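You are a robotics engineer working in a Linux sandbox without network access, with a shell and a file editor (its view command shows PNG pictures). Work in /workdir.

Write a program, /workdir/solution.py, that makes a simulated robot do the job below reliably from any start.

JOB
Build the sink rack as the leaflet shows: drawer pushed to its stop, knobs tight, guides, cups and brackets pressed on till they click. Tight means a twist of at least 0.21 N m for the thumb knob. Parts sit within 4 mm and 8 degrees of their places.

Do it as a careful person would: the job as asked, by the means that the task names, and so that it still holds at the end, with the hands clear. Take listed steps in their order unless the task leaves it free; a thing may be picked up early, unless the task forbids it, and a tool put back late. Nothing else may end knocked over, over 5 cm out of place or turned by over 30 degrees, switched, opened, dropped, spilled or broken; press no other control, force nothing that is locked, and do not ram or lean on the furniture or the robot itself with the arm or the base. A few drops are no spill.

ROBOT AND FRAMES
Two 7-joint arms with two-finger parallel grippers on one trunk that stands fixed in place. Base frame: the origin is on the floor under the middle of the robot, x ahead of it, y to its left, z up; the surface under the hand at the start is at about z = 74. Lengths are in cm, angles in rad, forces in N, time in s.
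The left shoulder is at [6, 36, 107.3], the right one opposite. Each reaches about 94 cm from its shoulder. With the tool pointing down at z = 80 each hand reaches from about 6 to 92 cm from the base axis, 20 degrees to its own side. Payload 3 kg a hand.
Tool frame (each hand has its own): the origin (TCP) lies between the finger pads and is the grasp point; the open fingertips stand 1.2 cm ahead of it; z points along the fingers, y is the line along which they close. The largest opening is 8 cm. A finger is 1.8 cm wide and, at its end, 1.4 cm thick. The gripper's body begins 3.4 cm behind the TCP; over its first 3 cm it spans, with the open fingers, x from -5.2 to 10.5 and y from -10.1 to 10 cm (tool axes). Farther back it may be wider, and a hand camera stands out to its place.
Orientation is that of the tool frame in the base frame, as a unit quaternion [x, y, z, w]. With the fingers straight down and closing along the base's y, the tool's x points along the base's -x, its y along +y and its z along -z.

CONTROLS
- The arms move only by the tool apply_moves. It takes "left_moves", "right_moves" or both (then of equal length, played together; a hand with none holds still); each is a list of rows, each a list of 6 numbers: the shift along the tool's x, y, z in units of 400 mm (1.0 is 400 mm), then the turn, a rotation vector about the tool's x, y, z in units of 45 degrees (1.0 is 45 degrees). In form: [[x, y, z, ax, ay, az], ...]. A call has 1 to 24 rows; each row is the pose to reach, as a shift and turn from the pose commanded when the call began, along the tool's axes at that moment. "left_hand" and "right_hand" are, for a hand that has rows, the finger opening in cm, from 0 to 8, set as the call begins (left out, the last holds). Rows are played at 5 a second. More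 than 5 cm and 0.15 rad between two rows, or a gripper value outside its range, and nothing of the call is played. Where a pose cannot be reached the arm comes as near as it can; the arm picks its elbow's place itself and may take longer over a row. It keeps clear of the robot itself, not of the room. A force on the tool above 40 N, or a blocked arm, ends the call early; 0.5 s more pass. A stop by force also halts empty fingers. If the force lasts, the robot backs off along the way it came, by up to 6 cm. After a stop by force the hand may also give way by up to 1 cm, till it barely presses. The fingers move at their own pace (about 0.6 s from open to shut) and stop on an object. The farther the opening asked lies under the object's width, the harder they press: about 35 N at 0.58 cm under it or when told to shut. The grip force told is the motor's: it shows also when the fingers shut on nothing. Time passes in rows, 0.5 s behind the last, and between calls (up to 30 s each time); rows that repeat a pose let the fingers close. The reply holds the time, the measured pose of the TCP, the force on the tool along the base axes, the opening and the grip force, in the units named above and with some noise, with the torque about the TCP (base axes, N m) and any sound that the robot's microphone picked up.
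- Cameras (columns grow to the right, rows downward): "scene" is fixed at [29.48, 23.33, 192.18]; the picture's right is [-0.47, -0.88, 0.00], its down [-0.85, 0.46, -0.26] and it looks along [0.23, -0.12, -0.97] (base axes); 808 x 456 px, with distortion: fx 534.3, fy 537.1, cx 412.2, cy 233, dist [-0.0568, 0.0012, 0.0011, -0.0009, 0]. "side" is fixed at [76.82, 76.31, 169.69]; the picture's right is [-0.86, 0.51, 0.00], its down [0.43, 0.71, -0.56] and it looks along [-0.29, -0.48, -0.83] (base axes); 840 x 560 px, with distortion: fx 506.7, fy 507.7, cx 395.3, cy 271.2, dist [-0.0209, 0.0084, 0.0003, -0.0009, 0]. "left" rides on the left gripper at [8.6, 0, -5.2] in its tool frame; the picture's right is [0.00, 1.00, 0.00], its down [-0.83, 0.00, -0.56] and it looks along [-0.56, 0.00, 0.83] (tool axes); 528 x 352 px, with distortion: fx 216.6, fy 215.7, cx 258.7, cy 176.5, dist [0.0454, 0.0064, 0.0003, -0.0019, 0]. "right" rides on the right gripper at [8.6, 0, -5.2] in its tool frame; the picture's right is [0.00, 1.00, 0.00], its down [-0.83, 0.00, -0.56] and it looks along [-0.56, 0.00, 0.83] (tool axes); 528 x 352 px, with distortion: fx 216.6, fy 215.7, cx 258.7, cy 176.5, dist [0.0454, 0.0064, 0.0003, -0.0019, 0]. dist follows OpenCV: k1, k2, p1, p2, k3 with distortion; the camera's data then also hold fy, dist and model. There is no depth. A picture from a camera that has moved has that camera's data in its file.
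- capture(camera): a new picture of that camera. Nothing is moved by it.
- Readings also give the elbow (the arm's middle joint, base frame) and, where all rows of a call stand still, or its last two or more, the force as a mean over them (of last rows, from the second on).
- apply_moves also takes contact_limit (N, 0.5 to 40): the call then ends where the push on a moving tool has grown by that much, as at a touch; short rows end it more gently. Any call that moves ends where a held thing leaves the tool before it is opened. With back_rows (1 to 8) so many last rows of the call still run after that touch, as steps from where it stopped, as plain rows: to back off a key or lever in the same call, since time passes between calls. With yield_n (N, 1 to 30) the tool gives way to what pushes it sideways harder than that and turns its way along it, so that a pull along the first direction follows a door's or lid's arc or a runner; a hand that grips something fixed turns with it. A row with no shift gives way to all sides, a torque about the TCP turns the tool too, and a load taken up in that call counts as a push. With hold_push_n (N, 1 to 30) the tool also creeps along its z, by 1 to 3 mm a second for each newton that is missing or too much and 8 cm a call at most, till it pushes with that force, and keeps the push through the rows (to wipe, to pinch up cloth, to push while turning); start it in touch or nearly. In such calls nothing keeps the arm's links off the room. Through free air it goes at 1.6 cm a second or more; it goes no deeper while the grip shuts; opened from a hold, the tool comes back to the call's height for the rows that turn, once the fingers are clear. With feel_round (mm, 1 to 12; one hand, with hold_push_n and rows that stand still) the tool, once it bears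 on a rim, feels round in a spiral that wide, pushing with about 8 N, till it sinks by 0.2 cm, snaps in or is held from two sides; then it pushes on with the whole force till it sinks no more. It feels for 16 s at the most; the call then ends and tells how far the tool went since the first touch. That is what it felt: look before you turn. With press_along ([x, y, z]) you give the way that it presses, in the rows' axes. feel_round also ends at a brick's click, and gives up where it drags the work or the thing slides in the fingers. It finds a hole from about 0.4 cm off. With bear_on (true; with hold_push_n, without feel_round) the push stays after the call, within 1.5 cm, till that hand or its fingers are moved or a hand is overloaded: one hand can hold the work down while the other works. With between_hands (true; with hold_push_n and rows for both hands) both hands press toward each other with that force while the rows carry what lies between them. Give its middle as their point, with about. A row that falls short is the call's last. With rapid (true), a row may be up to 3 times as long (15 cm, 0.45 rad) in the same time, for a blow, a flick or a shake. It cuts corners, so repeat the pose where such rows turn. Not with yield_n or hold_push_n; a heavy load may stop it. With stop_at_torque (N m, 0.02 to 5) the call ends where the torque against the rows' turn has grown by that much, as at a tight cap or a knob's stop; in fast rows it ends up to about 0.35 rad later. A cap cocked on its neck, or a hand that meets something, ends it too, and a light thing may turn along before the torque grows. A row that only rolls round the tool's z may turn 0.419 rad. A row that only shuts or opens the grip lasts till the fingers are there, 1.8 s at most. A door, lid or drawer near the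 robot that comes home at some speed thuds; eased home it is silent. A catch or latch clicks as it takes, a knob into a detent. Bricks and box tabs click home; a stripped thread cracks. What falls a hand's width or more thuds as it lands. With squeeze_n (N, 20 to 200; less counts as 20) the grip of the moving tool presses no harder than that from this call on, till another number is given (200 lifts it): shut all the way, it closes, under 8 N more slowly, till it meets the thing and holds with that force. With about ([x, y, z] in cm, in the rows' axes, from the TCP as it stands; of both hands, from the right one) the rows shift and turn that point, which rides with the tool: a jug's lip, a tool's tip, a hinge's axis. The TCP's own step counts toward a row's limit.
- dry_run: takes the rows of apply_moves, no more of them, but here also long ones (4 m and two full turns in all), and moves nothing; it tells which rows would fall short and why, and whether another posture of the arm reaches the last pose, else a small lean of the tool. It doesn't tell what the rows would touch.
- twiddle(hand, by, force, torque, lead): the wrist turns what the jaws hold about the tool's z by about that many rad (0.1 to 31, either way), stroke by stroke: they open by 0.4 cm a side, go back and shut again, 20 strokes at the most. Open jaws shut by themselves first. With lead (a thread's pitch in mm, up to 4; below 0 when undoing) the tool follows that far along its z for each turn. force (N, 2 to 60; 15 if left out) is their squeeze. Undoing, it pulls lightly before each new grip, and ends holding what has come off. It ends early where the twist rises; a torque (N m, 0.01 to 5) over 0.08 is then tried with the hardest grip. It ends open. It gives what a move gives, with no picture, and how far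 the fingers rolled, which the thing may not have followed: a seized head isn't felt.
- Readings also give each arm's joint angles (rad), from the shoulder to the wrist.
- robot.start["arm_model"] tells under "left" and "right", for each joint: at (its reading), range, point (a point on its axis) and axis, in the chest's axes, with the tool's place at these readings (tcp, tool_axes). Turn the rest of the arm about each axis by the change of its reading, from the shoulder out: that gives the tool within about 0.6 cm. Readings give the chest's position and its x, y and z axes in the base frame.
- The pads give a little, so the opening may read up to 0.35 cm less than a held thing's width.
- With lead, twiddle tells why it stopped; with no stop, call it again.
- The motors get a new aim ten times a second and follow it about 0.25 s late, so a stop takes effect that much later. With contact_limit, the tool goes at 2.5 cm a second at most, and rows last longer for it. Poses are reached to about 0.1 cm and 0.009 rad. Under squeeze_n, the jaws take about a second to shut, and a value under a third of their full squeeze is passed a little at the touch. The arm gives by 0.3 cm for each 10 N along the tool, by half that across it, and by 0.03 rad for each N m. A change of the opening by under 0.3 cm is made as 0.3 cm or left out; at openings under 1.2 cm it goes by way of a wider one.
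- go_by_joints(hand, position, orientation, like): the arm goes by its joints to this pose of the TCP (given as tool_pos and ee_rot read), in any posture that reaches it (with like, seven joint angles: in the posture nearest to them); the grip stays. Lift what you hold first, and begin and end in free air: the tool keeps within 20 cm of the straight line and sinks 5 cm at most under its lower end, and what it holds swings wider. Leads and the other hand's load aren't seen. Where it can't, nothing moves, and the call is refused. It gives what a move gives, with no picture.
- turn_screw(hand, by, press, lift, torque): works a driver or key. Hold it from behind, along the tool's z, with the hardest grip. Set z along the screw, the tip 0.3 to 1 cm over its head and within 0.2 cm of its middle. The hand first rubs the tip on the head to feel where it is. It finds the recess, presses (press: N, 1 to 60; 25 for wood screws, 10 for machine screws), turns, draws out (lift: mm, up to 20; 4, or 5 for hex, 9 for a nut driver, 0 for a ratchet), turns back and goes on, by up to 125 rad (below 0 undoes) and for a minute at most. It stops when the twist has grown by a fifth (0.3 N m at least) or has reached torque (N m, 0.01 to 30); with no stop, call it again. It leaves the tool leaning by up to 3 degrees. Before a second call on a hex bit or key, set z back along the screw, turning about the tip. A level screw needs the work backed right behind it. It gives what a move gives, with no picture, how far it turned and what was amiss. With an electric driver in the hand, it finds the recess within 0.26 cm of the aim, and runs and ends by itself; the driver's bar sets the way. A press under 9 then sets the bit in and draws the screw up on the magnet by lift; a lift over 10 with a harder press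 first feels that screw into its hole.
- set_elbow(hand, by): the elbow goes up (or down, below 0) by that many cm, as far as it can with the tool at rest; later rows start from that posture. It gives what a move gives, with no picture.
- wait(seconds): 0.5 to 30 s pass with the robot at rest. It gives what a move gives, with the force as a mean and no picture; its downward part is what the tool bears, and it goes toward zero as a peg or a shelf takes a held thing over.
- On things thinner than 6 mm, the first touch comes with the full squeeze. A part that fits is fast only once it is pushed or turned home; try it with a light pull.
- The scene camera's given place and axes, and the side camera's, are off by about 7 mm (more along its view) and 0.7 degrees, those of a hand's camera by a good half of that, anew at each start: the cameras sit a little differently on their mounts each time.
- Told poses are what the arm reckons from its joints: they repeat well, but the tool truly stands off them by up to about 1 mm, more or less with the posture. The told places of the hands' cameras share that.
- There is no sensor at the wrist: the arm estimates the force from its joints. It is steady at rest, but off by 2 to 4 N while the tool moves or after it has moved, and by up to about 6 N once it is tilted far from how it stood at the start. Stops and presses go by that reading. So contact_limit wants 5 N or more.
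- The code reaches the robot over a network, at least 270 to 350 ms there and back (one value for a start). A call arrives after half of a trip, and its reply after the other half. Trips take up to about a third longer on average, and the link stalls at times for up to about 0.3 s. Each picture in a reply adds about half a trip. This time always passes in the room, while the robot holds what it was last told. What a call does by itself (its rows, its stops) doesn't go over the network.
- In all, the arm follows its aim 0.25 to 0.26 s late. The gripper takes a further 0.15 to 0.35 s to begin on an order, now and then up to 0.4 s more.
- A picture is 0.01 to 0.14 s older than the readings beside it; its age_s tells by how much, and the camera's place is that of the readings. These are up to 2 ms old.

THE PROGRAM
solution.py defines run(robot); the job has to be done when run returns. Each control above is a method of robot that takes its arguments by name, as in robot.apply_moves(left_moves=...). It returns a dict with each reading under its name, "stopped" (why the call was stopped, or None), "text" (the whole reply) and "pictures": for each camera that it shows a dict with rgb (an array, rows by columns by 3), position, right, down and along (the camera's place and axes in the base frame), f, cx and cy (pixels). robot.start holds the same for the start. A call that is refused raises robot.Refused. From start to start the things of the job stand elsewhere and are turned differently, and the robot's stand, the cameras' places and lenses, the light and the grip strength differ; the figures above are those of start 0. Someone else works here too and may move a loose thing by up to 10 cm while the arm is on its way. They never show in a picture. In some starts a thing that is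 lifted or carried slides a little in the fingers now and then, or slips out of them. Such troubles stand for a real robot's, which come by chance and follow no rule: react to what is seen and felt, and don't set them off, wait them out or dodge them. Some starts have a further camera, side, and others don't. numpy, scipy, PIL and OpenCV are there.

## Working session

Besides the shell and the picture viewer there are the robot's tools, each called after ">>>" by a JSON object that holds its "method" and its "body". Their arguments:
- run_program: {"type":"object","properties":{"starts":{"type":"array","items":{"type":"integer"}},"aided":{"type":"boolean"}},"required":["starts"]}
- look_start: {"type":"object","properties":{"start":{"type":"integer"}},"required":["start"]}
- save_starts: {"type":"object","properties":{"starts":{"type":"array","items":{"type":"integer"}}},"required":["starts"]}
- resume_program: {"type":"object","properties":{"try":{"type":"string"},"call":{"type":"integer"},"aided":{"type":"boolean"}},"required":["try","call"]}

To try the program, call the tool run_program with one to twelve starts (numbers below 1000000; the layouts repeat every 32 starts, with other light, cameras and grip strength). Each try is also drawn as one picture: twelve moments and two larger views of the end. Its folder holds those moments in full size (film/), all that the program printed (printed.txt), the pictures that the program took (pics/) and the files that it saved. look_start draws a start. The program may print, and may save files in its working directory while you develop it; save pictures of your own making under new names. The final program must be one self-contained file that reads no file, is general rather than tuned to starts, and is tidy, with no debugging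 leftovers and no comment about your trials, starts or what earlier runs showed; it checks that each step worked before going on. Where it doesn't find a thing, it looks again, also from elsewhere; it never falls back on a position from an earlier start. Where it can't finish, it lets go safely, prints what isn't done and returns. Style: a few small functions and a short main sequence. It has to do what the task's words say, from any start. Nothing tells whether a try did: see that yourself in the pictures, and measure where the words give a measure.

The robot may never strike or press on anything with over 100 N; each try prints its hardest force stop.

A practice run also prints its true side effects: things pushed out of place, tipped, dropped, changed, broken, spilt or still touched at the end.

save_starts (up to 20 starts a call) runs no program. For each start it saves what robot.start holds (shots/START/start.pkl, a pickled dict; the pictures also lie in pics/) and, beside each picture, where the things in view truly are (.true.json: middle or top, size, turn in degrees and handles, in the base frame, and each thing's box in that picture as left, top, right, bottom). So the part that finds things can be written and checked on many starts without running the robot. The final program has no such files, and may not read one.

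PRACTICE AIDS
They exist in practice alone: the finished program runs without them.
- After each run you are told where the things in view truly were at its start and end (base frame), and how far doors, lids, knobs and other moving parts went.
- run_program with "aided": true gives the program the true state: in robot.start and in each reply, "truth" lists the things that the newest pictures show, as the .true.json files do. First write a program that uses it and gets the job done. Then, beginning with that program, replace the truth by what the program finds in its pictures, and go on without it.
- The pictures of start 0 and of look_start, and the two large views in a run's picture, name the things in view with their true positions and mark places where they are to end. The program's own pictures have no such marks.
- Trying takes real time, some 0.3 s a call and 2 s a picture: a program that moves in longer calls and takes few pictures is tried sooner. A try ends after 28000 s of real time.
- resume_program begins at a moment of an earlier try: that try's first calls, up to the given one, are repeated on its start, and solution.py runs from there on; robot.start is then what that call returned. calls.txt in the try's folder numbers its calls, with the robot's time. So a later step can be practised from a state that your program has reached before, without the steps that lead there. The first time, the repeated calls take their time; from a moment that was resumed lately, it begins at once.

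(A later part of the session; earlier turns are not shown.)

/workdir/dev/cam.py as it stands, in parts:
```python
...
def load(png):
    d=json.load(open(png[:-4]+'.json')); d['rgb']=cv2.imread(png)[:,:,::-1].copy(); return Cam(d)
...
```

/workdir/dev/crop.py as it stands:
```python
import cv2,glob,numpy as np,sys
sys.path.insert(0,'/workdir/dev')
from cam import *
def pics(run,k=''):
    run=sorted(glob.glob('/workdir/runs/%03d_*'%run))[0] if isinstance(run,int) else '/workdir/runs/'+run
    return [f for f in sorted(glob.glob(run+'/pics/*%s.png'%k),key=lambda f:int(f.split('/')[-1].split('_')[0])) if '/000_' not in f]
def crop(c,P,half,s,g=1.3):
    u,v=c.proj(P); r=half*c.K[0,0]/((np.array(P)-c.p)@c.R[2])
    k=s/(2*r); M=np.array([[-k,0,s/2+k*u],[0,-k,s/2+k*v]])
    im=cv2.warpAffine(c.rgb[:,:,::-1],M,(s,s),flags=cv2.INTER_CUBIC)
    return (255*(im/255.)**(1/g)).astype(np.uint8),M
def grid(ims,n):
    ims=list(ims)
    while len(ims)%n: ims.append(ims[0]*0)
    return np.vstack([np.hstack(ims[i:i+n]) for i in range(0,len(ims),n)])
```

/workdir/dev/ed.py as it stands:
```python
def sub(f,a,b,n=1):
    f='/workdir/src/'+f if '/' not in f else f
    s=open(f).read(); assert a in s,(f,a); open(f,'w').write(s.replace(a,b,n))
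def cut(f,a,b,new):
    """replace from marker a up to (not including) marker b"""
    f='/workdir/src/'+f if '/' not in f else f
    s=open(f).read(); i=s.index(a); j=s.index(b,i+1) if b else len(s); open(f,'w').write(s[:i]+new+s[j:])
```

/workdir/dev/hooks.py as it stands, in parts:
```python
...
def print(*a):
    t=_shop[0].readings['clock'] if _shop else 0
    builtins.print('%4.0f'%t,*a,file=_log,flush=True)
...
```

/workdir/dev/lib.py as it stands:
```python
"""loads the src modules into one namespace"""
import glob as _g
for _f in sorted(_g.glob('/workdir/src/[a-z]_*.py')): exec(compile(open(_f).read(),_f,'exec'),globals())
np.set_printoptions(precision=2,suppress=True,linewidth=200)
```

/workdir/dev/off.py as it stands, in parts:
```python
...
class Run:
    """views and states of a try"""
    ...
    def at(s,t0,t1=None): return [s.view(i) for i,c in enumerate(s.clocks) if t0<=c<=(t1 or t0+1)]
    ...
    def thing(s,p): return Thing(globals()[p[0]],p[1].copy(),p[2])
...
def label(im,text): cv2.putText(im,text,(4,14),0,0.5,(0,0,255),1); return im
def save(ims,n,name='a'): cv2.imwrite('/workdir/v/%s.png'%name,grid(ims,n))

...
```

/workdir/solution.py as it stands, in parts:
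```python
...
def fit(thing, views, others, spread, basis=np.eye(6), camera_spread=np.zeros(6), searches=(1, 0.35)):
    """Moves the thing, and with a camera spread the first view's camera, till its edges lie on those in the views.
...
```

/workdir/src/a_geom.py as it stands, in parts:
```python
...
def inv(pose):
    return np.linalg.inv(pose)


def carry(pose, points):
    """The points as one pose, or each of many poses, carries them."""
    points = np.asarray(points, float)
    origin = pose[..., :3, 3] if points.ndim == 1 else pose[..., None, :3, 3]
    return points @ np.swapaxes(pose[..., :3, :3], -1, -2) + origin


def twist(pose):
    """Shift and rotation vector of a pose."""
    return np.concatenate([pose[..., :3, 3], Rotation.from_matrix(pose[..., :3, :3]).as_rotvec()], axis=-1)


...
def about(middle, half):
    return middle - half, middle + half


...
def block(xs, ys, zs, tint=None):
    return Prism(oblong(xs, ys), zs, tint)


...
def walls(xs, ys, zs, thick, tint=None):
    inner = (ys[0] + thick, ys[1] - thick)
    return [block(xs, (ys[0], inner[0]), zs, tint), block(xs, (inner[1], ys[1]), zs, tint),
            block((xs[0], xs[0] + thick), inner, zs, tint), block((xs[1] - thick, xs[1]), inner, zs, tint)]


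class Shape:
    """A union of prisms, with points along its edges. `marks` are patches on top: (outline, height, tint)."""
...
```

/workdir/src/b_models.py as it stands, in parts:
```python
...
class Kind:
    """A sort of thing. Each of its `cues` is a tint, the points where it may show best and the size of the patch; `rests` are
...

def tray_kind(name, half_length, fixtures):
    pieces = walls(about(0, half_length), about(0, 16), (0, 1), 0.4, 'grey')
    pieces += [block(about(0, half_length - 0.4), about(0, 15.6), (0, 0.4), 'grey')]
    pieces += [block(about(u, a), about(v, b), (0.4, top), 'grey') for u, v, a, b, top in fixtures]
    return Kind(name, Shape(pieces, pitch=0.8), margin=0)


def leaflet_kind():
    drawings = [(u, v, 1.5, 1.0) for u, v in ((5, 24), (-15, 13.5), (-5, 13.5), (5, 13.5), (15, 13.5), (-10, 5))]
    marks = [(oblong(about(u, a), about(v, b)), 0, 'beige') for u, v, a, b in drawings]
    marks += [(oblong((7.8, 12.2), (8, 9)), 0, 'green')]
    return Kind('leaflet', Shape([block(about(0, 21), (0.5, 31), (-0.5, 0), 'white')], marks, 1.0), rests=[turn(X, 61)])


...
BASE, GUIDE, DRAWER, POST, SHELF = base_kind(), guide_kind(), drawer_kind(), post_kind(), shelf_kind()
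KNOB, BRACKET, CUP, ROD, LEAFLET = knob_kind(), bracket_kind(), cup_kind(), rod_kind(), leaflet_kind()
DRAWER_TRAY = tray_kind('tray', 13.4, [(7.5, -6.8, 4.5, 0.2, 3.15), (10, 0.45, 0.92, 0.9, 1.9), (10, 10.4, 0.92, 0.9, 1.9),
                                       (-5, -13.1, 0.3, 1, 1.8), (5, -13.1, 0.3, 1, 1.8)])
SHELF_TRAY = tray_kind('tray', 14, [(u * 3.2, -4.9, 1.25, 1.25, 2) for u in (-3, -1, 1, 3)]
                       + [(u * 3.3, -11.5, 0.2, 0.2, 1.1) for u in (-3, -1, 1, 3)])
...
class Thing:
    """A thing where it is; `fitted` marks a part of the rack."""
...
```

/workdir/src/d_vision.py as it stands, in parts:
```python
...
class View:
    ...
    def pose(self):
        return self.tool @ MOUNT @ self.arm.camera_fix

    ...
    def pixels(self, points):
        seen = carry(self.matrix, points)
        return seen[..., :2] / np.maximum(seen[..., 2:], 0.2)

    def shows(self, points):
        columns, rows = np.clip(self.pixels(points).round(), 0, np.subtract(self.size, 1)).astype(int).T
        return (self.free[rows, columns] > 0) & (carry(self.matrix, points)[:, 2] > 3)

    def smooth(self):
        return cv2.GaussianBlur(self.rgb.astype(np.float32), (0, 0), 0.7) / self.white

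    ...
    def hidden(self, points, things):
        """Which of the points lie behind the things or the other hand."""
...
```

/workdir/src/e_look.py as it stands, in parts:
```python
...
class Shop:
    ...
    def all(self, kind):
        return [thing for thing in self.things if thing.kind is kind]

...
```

View /workdir/v/b.png

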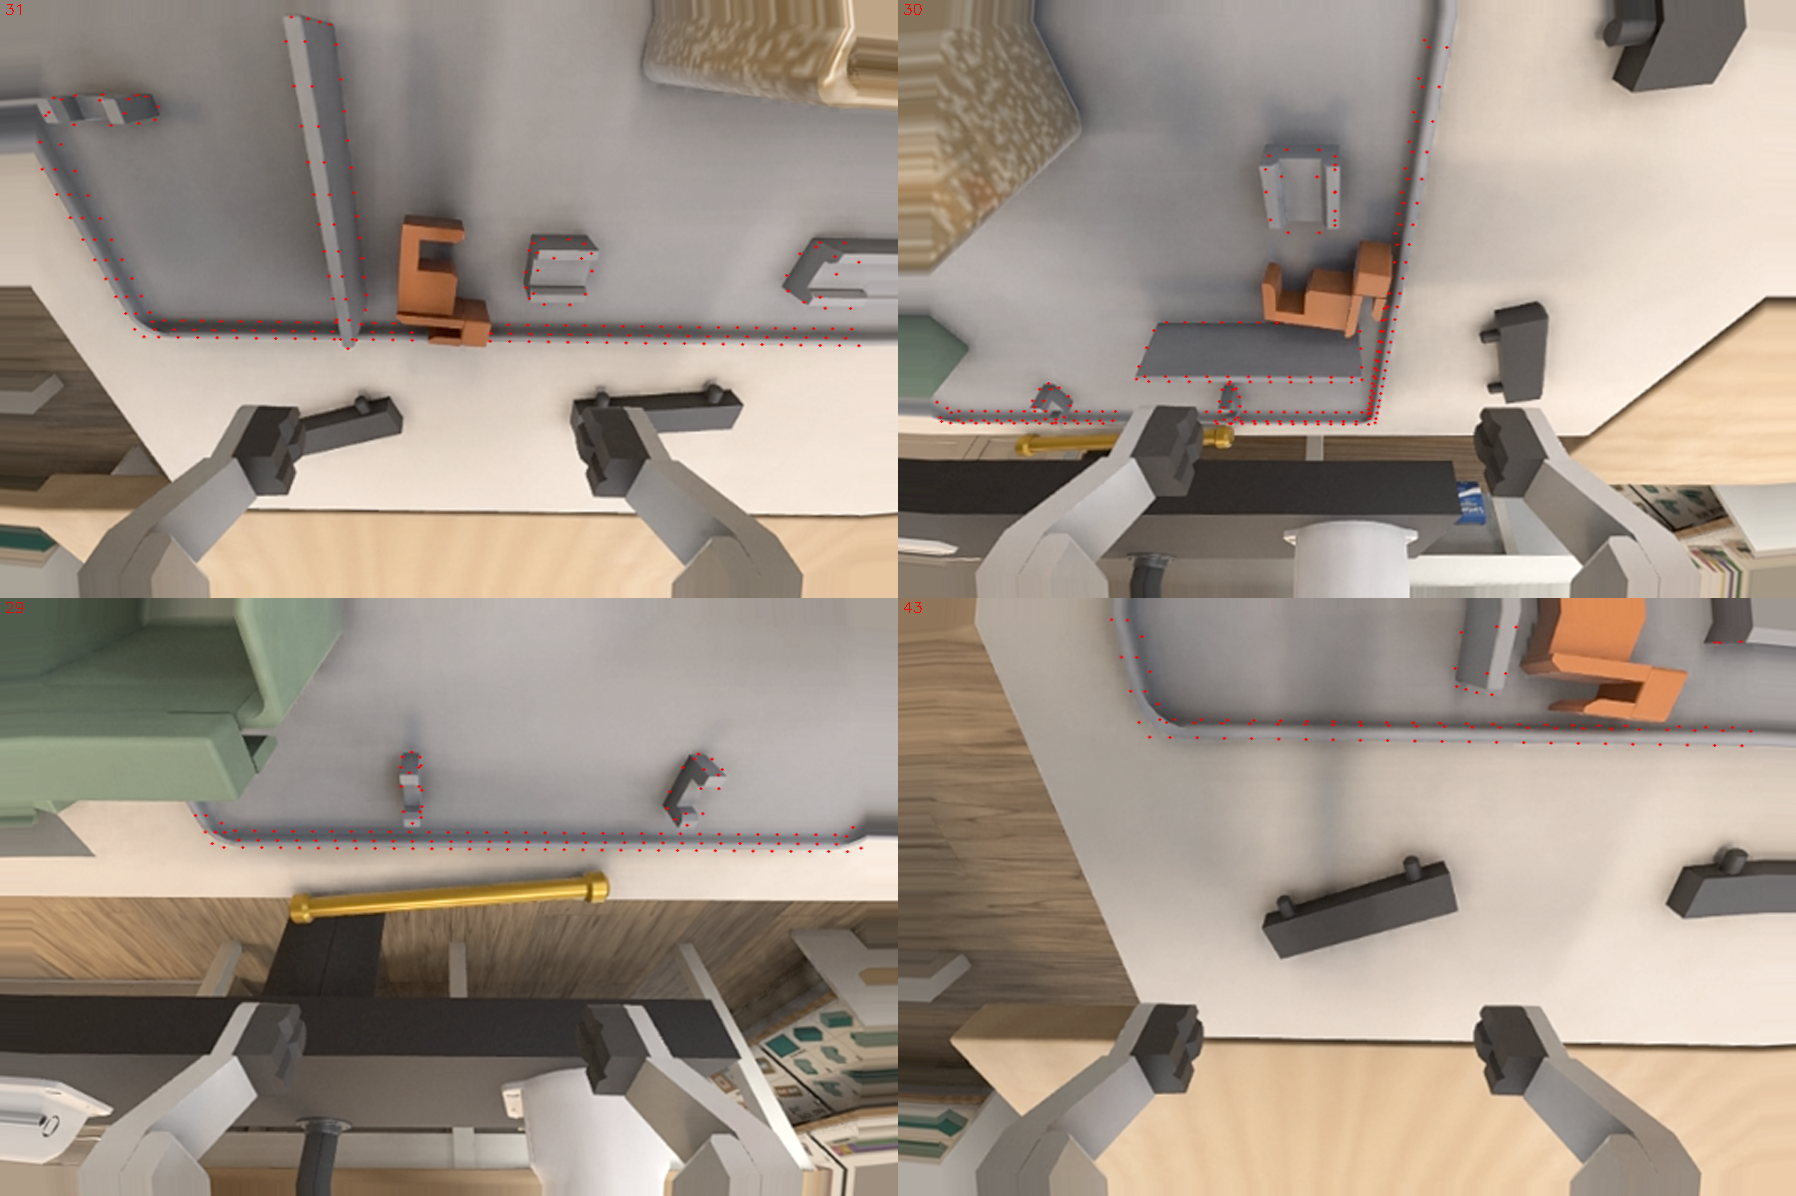

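View /workdir/v/a.png

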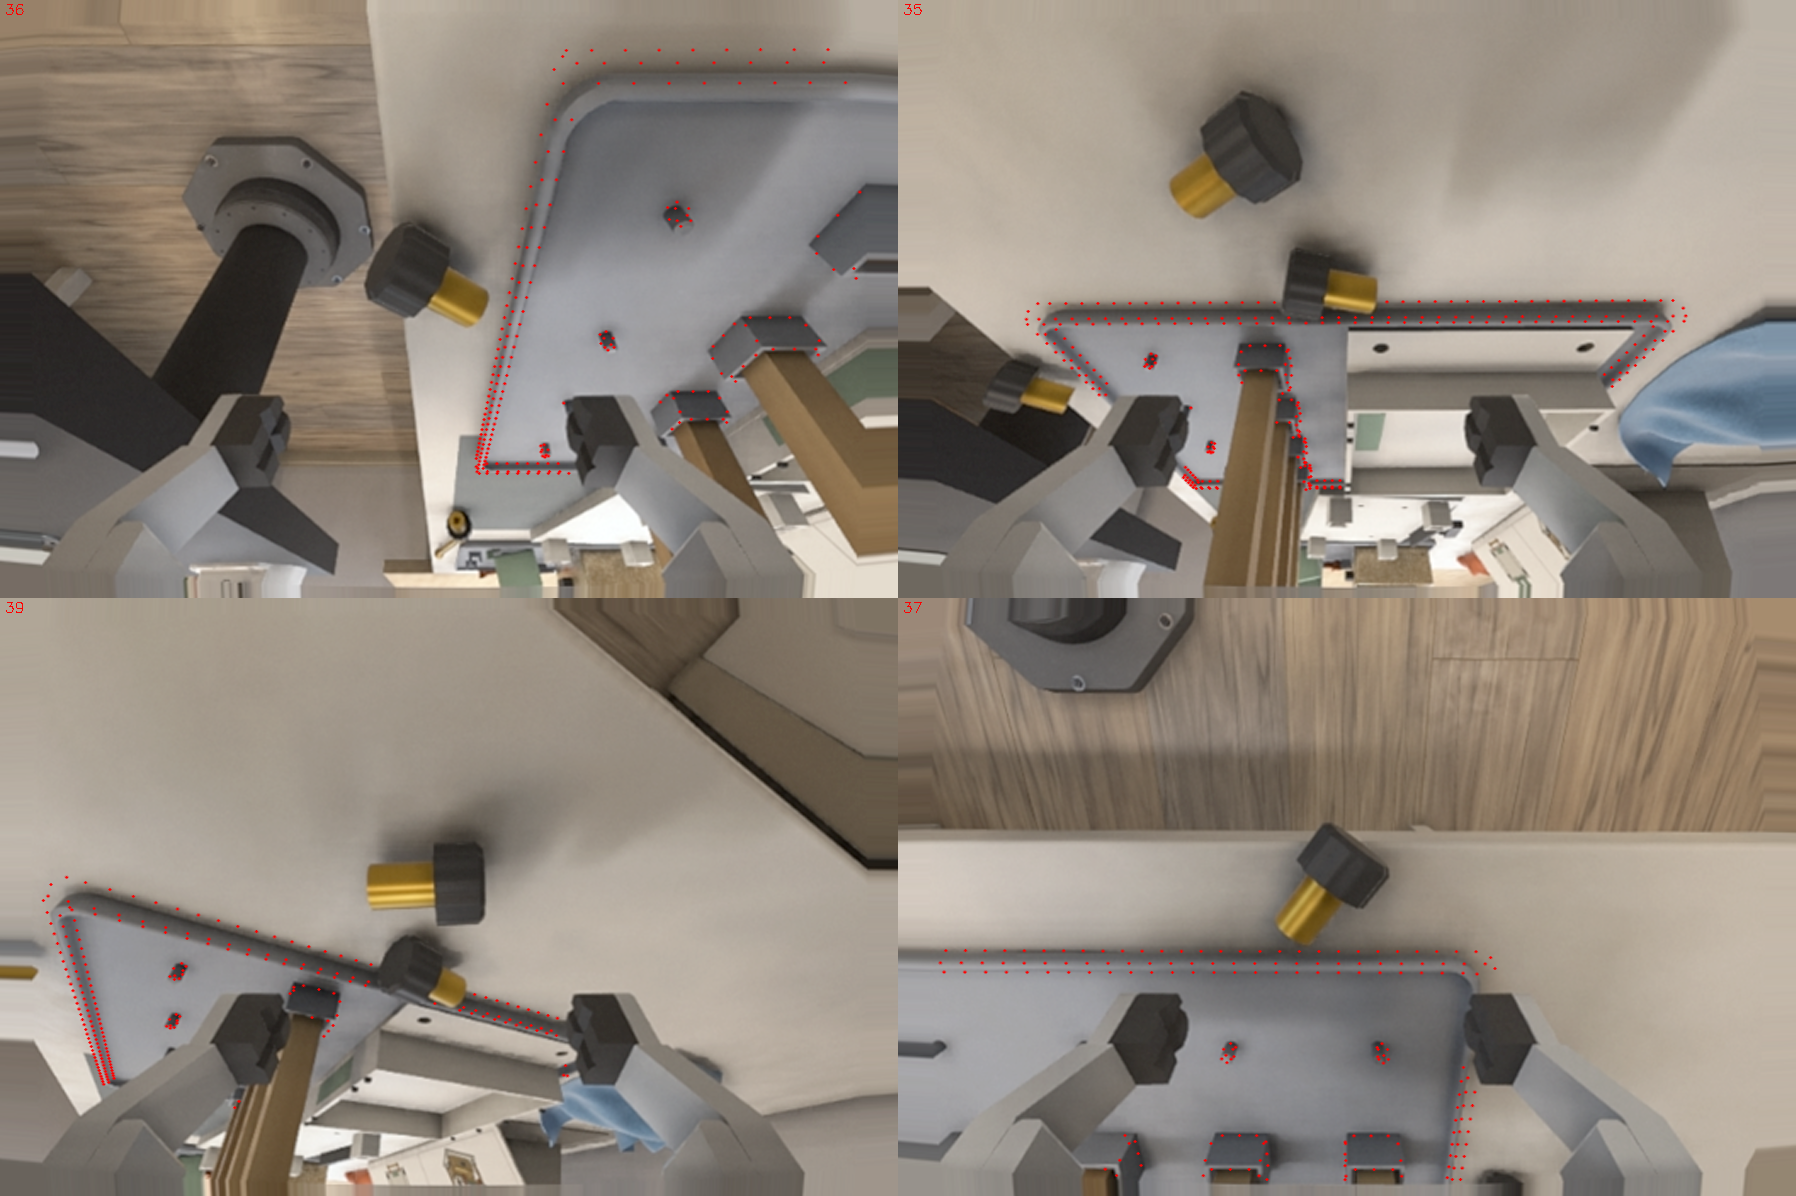

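```bash
cd /workdir/dev; cat > t17.py <<'E'
from off import *
import sys
def fixtures(kind): return Kind('f',Shape(kind.shape.pieces[5:],pitch=0.25),margin=0)
rows=[]
for kind,half in ((DRAWER_TRAY,13.4),(SHELF_TRAY,13.6)):
  acc=np.zeros((4,50,80)); cnt=np.zeros((4,50,80))+1e-3
  for run,s in ((17,4),(17,6),(17,14),(17,15),(17,19),(17,20),(17,22),(17,23),(17,9),(17,7)):
    r=Run(run,s); d=pickle.load(open(r.dir+'/cp_0.pkl','rb')); T=[r.thing(p) for p in d['things']]; V=r.at(0,d['clock'])
    tray=[t for t in T if t.kind is kind][0]; O=[t for t in T if t is not tray]; f=Thing(fixtures(kind),tray.pose.copy())
    P=carry(f.pose,f.kind.shape.points[::10]); W=sorted(V,key=lambda v:-(v.shows(P)/np.linalg.norm(P-v.eye,axis=1)**2).sum())[:14]
    a=fit(f,W,O,np.array([.4,.4,0,0,0,.02]))
    ref=[t for t in T if t.kind in ((DRAWER,) if kind is DRAWER_TRAY else (POST,))]
    print(s,round(a,2),twist(inv(tray.pose)@f.pose)[[0,1,5]],np.mean([carry(inv(f.pose),t.pose[:3,3]) for t in ref],0))
    ww,zz=np.meshgrid(np.arange(80)*0.025-1.2,1.25-np.arange(50)*0.025)
    for k,(ax,sg,h,L) in enumerate(((0,1,half,13),(0,-1,half,13),(1,1,16,11),(1,-1,16,11))):
        for t in np.arange(-L,L+1,2.):
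            Q=np.zeros((50*80,3)); Q[:,ax]=sg*(h+ww.ravel()); Q[:,1-ax]=t; Q[:,2]=zz.ravel(); Q=carry(f.pose,Q); c=Q[[40*80+50,10*80+30]]
            for v in V:
                dist=np.linalg.norm(c[0]-v.eye)
                if dist<22 and v.shows(c).all() and not v.hidden(c,O).any():
                    if not hasattr(v,'g'): im=v.smooth().mean(2); v.g=np.hypot(cv2.Sobel(im,5,1,0),cv2.Sobel(im,5,0,1))/8
                    g=cv2.remap(v.g,v.pixels(Q).reshape(50,80,2).astype(np.float32),None,cv2.INTER_CUBIC); acc[k]+=g/(g.max()+0.01); cnt[k]+=1
  for k in range(4):
    im=acc[k]/cnt[k]; im=cv2.applyColorMap(cv2.resize((255*(im/im.max())**2).clip(0,255).astype(np.uint8),None,fx=5,fy=5),cv2.COLORMAP_JET)
    for w in np.arange(-1,1,.5): x=int((w+1.2)/.025*5); cv2.line(im,(x,0),(x,250),(255,255,255),1)
    for z in (0.5,1): y=int((1.25-z)/.025*5); cv2.line(im,(0,y),(400,y),(255,255,255),1)
    rows.append(label(im,'%d n=%d'%(k,cnt[k].max())))
save(rows,4)
E
python t17.py
```

```text
4 0.37 [ 0.13 -0.01  0.  ] [-3.82  8.3   0.36]
6 0.34 [ 0.11 -0.11  0.  ] [-3.89  8.2   0.31]
14 0.37 [ 0.05  0.01 -0.  ] [-3.9   8.29  0.36]
15 0.44 [ 0.09 -0.08  0.01] [-3.88  8.28  0.33]
19 0.42 [ 0.1  -0.06  0.  ] [-3.84  8.27  0.34]
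20 0.35 [-0.12 -0.1   0.01] [-3.93  8.24  0.33]
22 0.41 [ 0.07 -0.07  0.  ] [-3.84  8.28  0.35]
23 0.33 [ 0.16 -0.03 -0.  ] [-3.95  8.22  0.35]
9 0.33 [ 0.14 -0.09  0.  ] [-3.92  8.26  0.34]
7 0.43 [ 0.11 -0.03  0.  ] [-3.93  8.28  0.33]
4 0.35 [ 0.15  0.05 -0.01] [ 0.08 -4.92  0.39]
6 0.32 [ 0.35 -0.28  0.  ] [ 0.04 -4.96  0.4 ]
14 0.29 [ 0.2   0.09 -0.02] [ 0.05 -4.91  0.39]
15 0.35 [ 0.22  0.06 -0.02] [-0.05 -4.92  0.39]
19 0.33 [ 0.29  0.19 -0.  ] [-0.   -5.01  0.39]
20 0.27 [-0.07  0.1   0.01] [ 0.02 -4.87  0.33]
22 0.33 [-0.   -0.02  0.  ] [ 0.   -4.86  0.35]
23 0.27 [ 0.08 -0.08  0.  ] [ 0.05 -5.06  0.4 ]
9 0.25 [ 0.37 -0.06 -0.  ] [ 0.09 -4.92  0.36]
7 0.35 [ 0.24 -0.08  0.  ] [ 0.04 -4.9   0.37]
```

View /workdir/v/a.png

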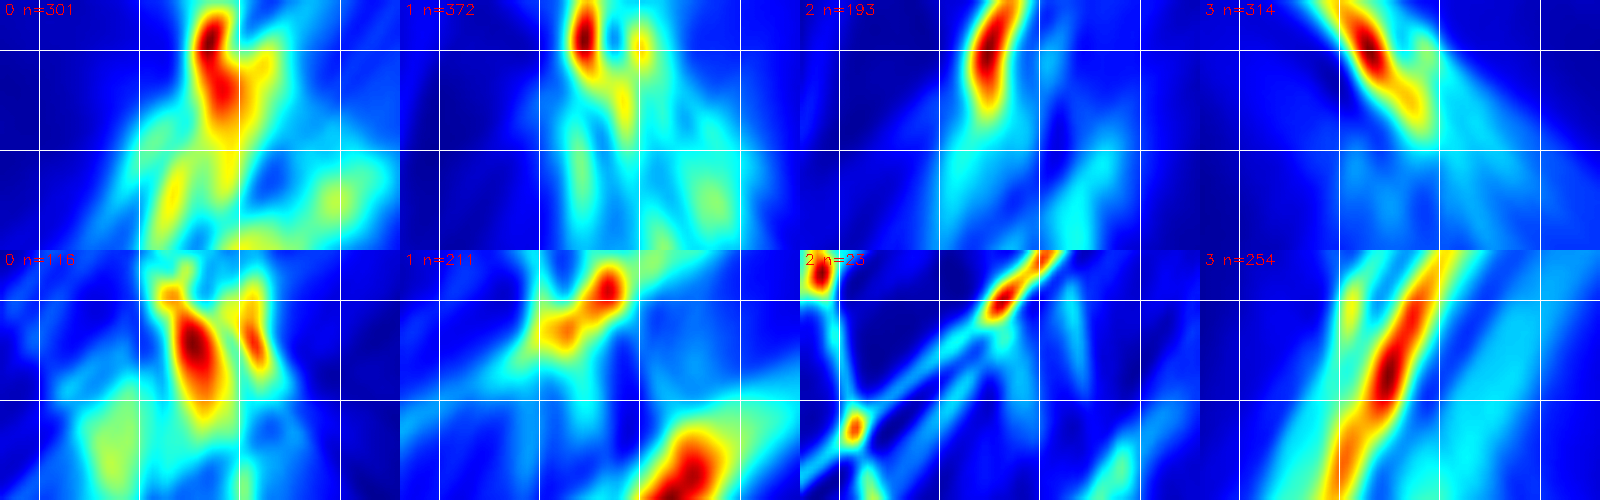

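```bash
cd /workdir/dev; python - <<'E'
from ed import *
cut('b_models.py',"def tray_kind(","def leaflet_kind",'''def tray_kind(fixtures):
    pieces = [block(about(0, 13.17), about(0, 15.67), (0, 0.4), 'grey'), *walls(about(0, 13.5), about(0, 16), (0, 1.05), 0.33, 'grey')]
    pieces += [block(about(u, a), about(v, b), (0.4, top), 'grey') for u, v, a, b, top in fixtures]
    return Kind('tray', Shape(pieces, pitch=0.6), margin=0, plain=0.4)


''')
cut('b_models.py',"DRAWER_TRAY = ","FLOORS",'''DRAWER_TRAY = tray_kind([(7.5, -6.8, 4.5, 0.2, 3.15), (10, 0.45, 0.92, 0.9, 1.9), (10, 10.4, 0.92, 0.9, 1.9),
                         (-5, -13.1, 0.3, 1, 1.8), (5, -13.1, 0.3, 1, 1.8)])
SHELF_TRAY = tray_kind([(u * 3.2, -4.97, 1.25, 1.25, 2) for u in (-3, -1, 1, 3)]
                       + [(u * 3.3, -11.55, 0.22, 0.22, 1.2) for u in (-3, -1, 1, 3)])
''')
E
grep -n "" ../runs/017_start18/calls.txt | awk -F' ' '{print}' | sed -n 140,156p | cut -c1-260; grep -h "falls short\|cannot get" ../runs/01[3-7]*/log.txt | wc -l; grep -h "STOP" ../runs/01[5-7]*/log.txt | cut -c14-120 | sort | uniq -c | sort -rn | head
```

```text
140:140 373.7 s capture
141:141 378.9 s apply_moves
142:142 380.4 s apply_moves
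143:143 380.8 s capture
144:144 390.2 s apply_moves
145:145 391.3 s apply_moves
146:146 395.1 s go_by_joints
147:147 396.8 s apply_moves
148:148 402.1 s apply_moves
149:149 407.2 s apply_moves
150:150 408.3 s apply_moves
151:151 408.7 s capture
152:152 411.6 s apply_moves
153:153 411.9 s capture
154:154 414.4 s apply_moves
155:155 421.5 s go_by_joints
156:156 423.2 s apply_moves
11
      5  the jaws are shut, and hold nothing
      3  the twist at the wrist rose to the torque asked for
      1  stopped in row 4 (right hand): it sank and bears again, or is held from two sides; the commanded pose is n
      1  stopped in row 1 (right hand): the force on the tool passed its limit at 40 N (the readings are from after
```

```bash
cd /workdir; ls; wc -l src/*.py; ls runs | tail -30
```

```text
dev
pics
runs
shots
solution.py
src
start0
v
  201 src/a_geom.py
  310 src/b_models.py
  285 src/c_motion.py
  435 src/d_vision.py
   99 src/e_look.py
  148 src/f_stock.py
  250 src/g_hold.py
  163 src/h_fit.py
 1891 total
012_start0
012_start13
012_start21
012_start26
012_start31
012_start5
013_start0
013_start1
013_start2
013_start5
014_start5
015_start1
015_start11
015_start17
015_start3
015_start5
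015_start8
016_start3
017_start12
017_start14
017_start15
017_start18
017_start19
017_start20
017_start22
017_start23
017_start4
017_start6
017_start7
017_start9
```

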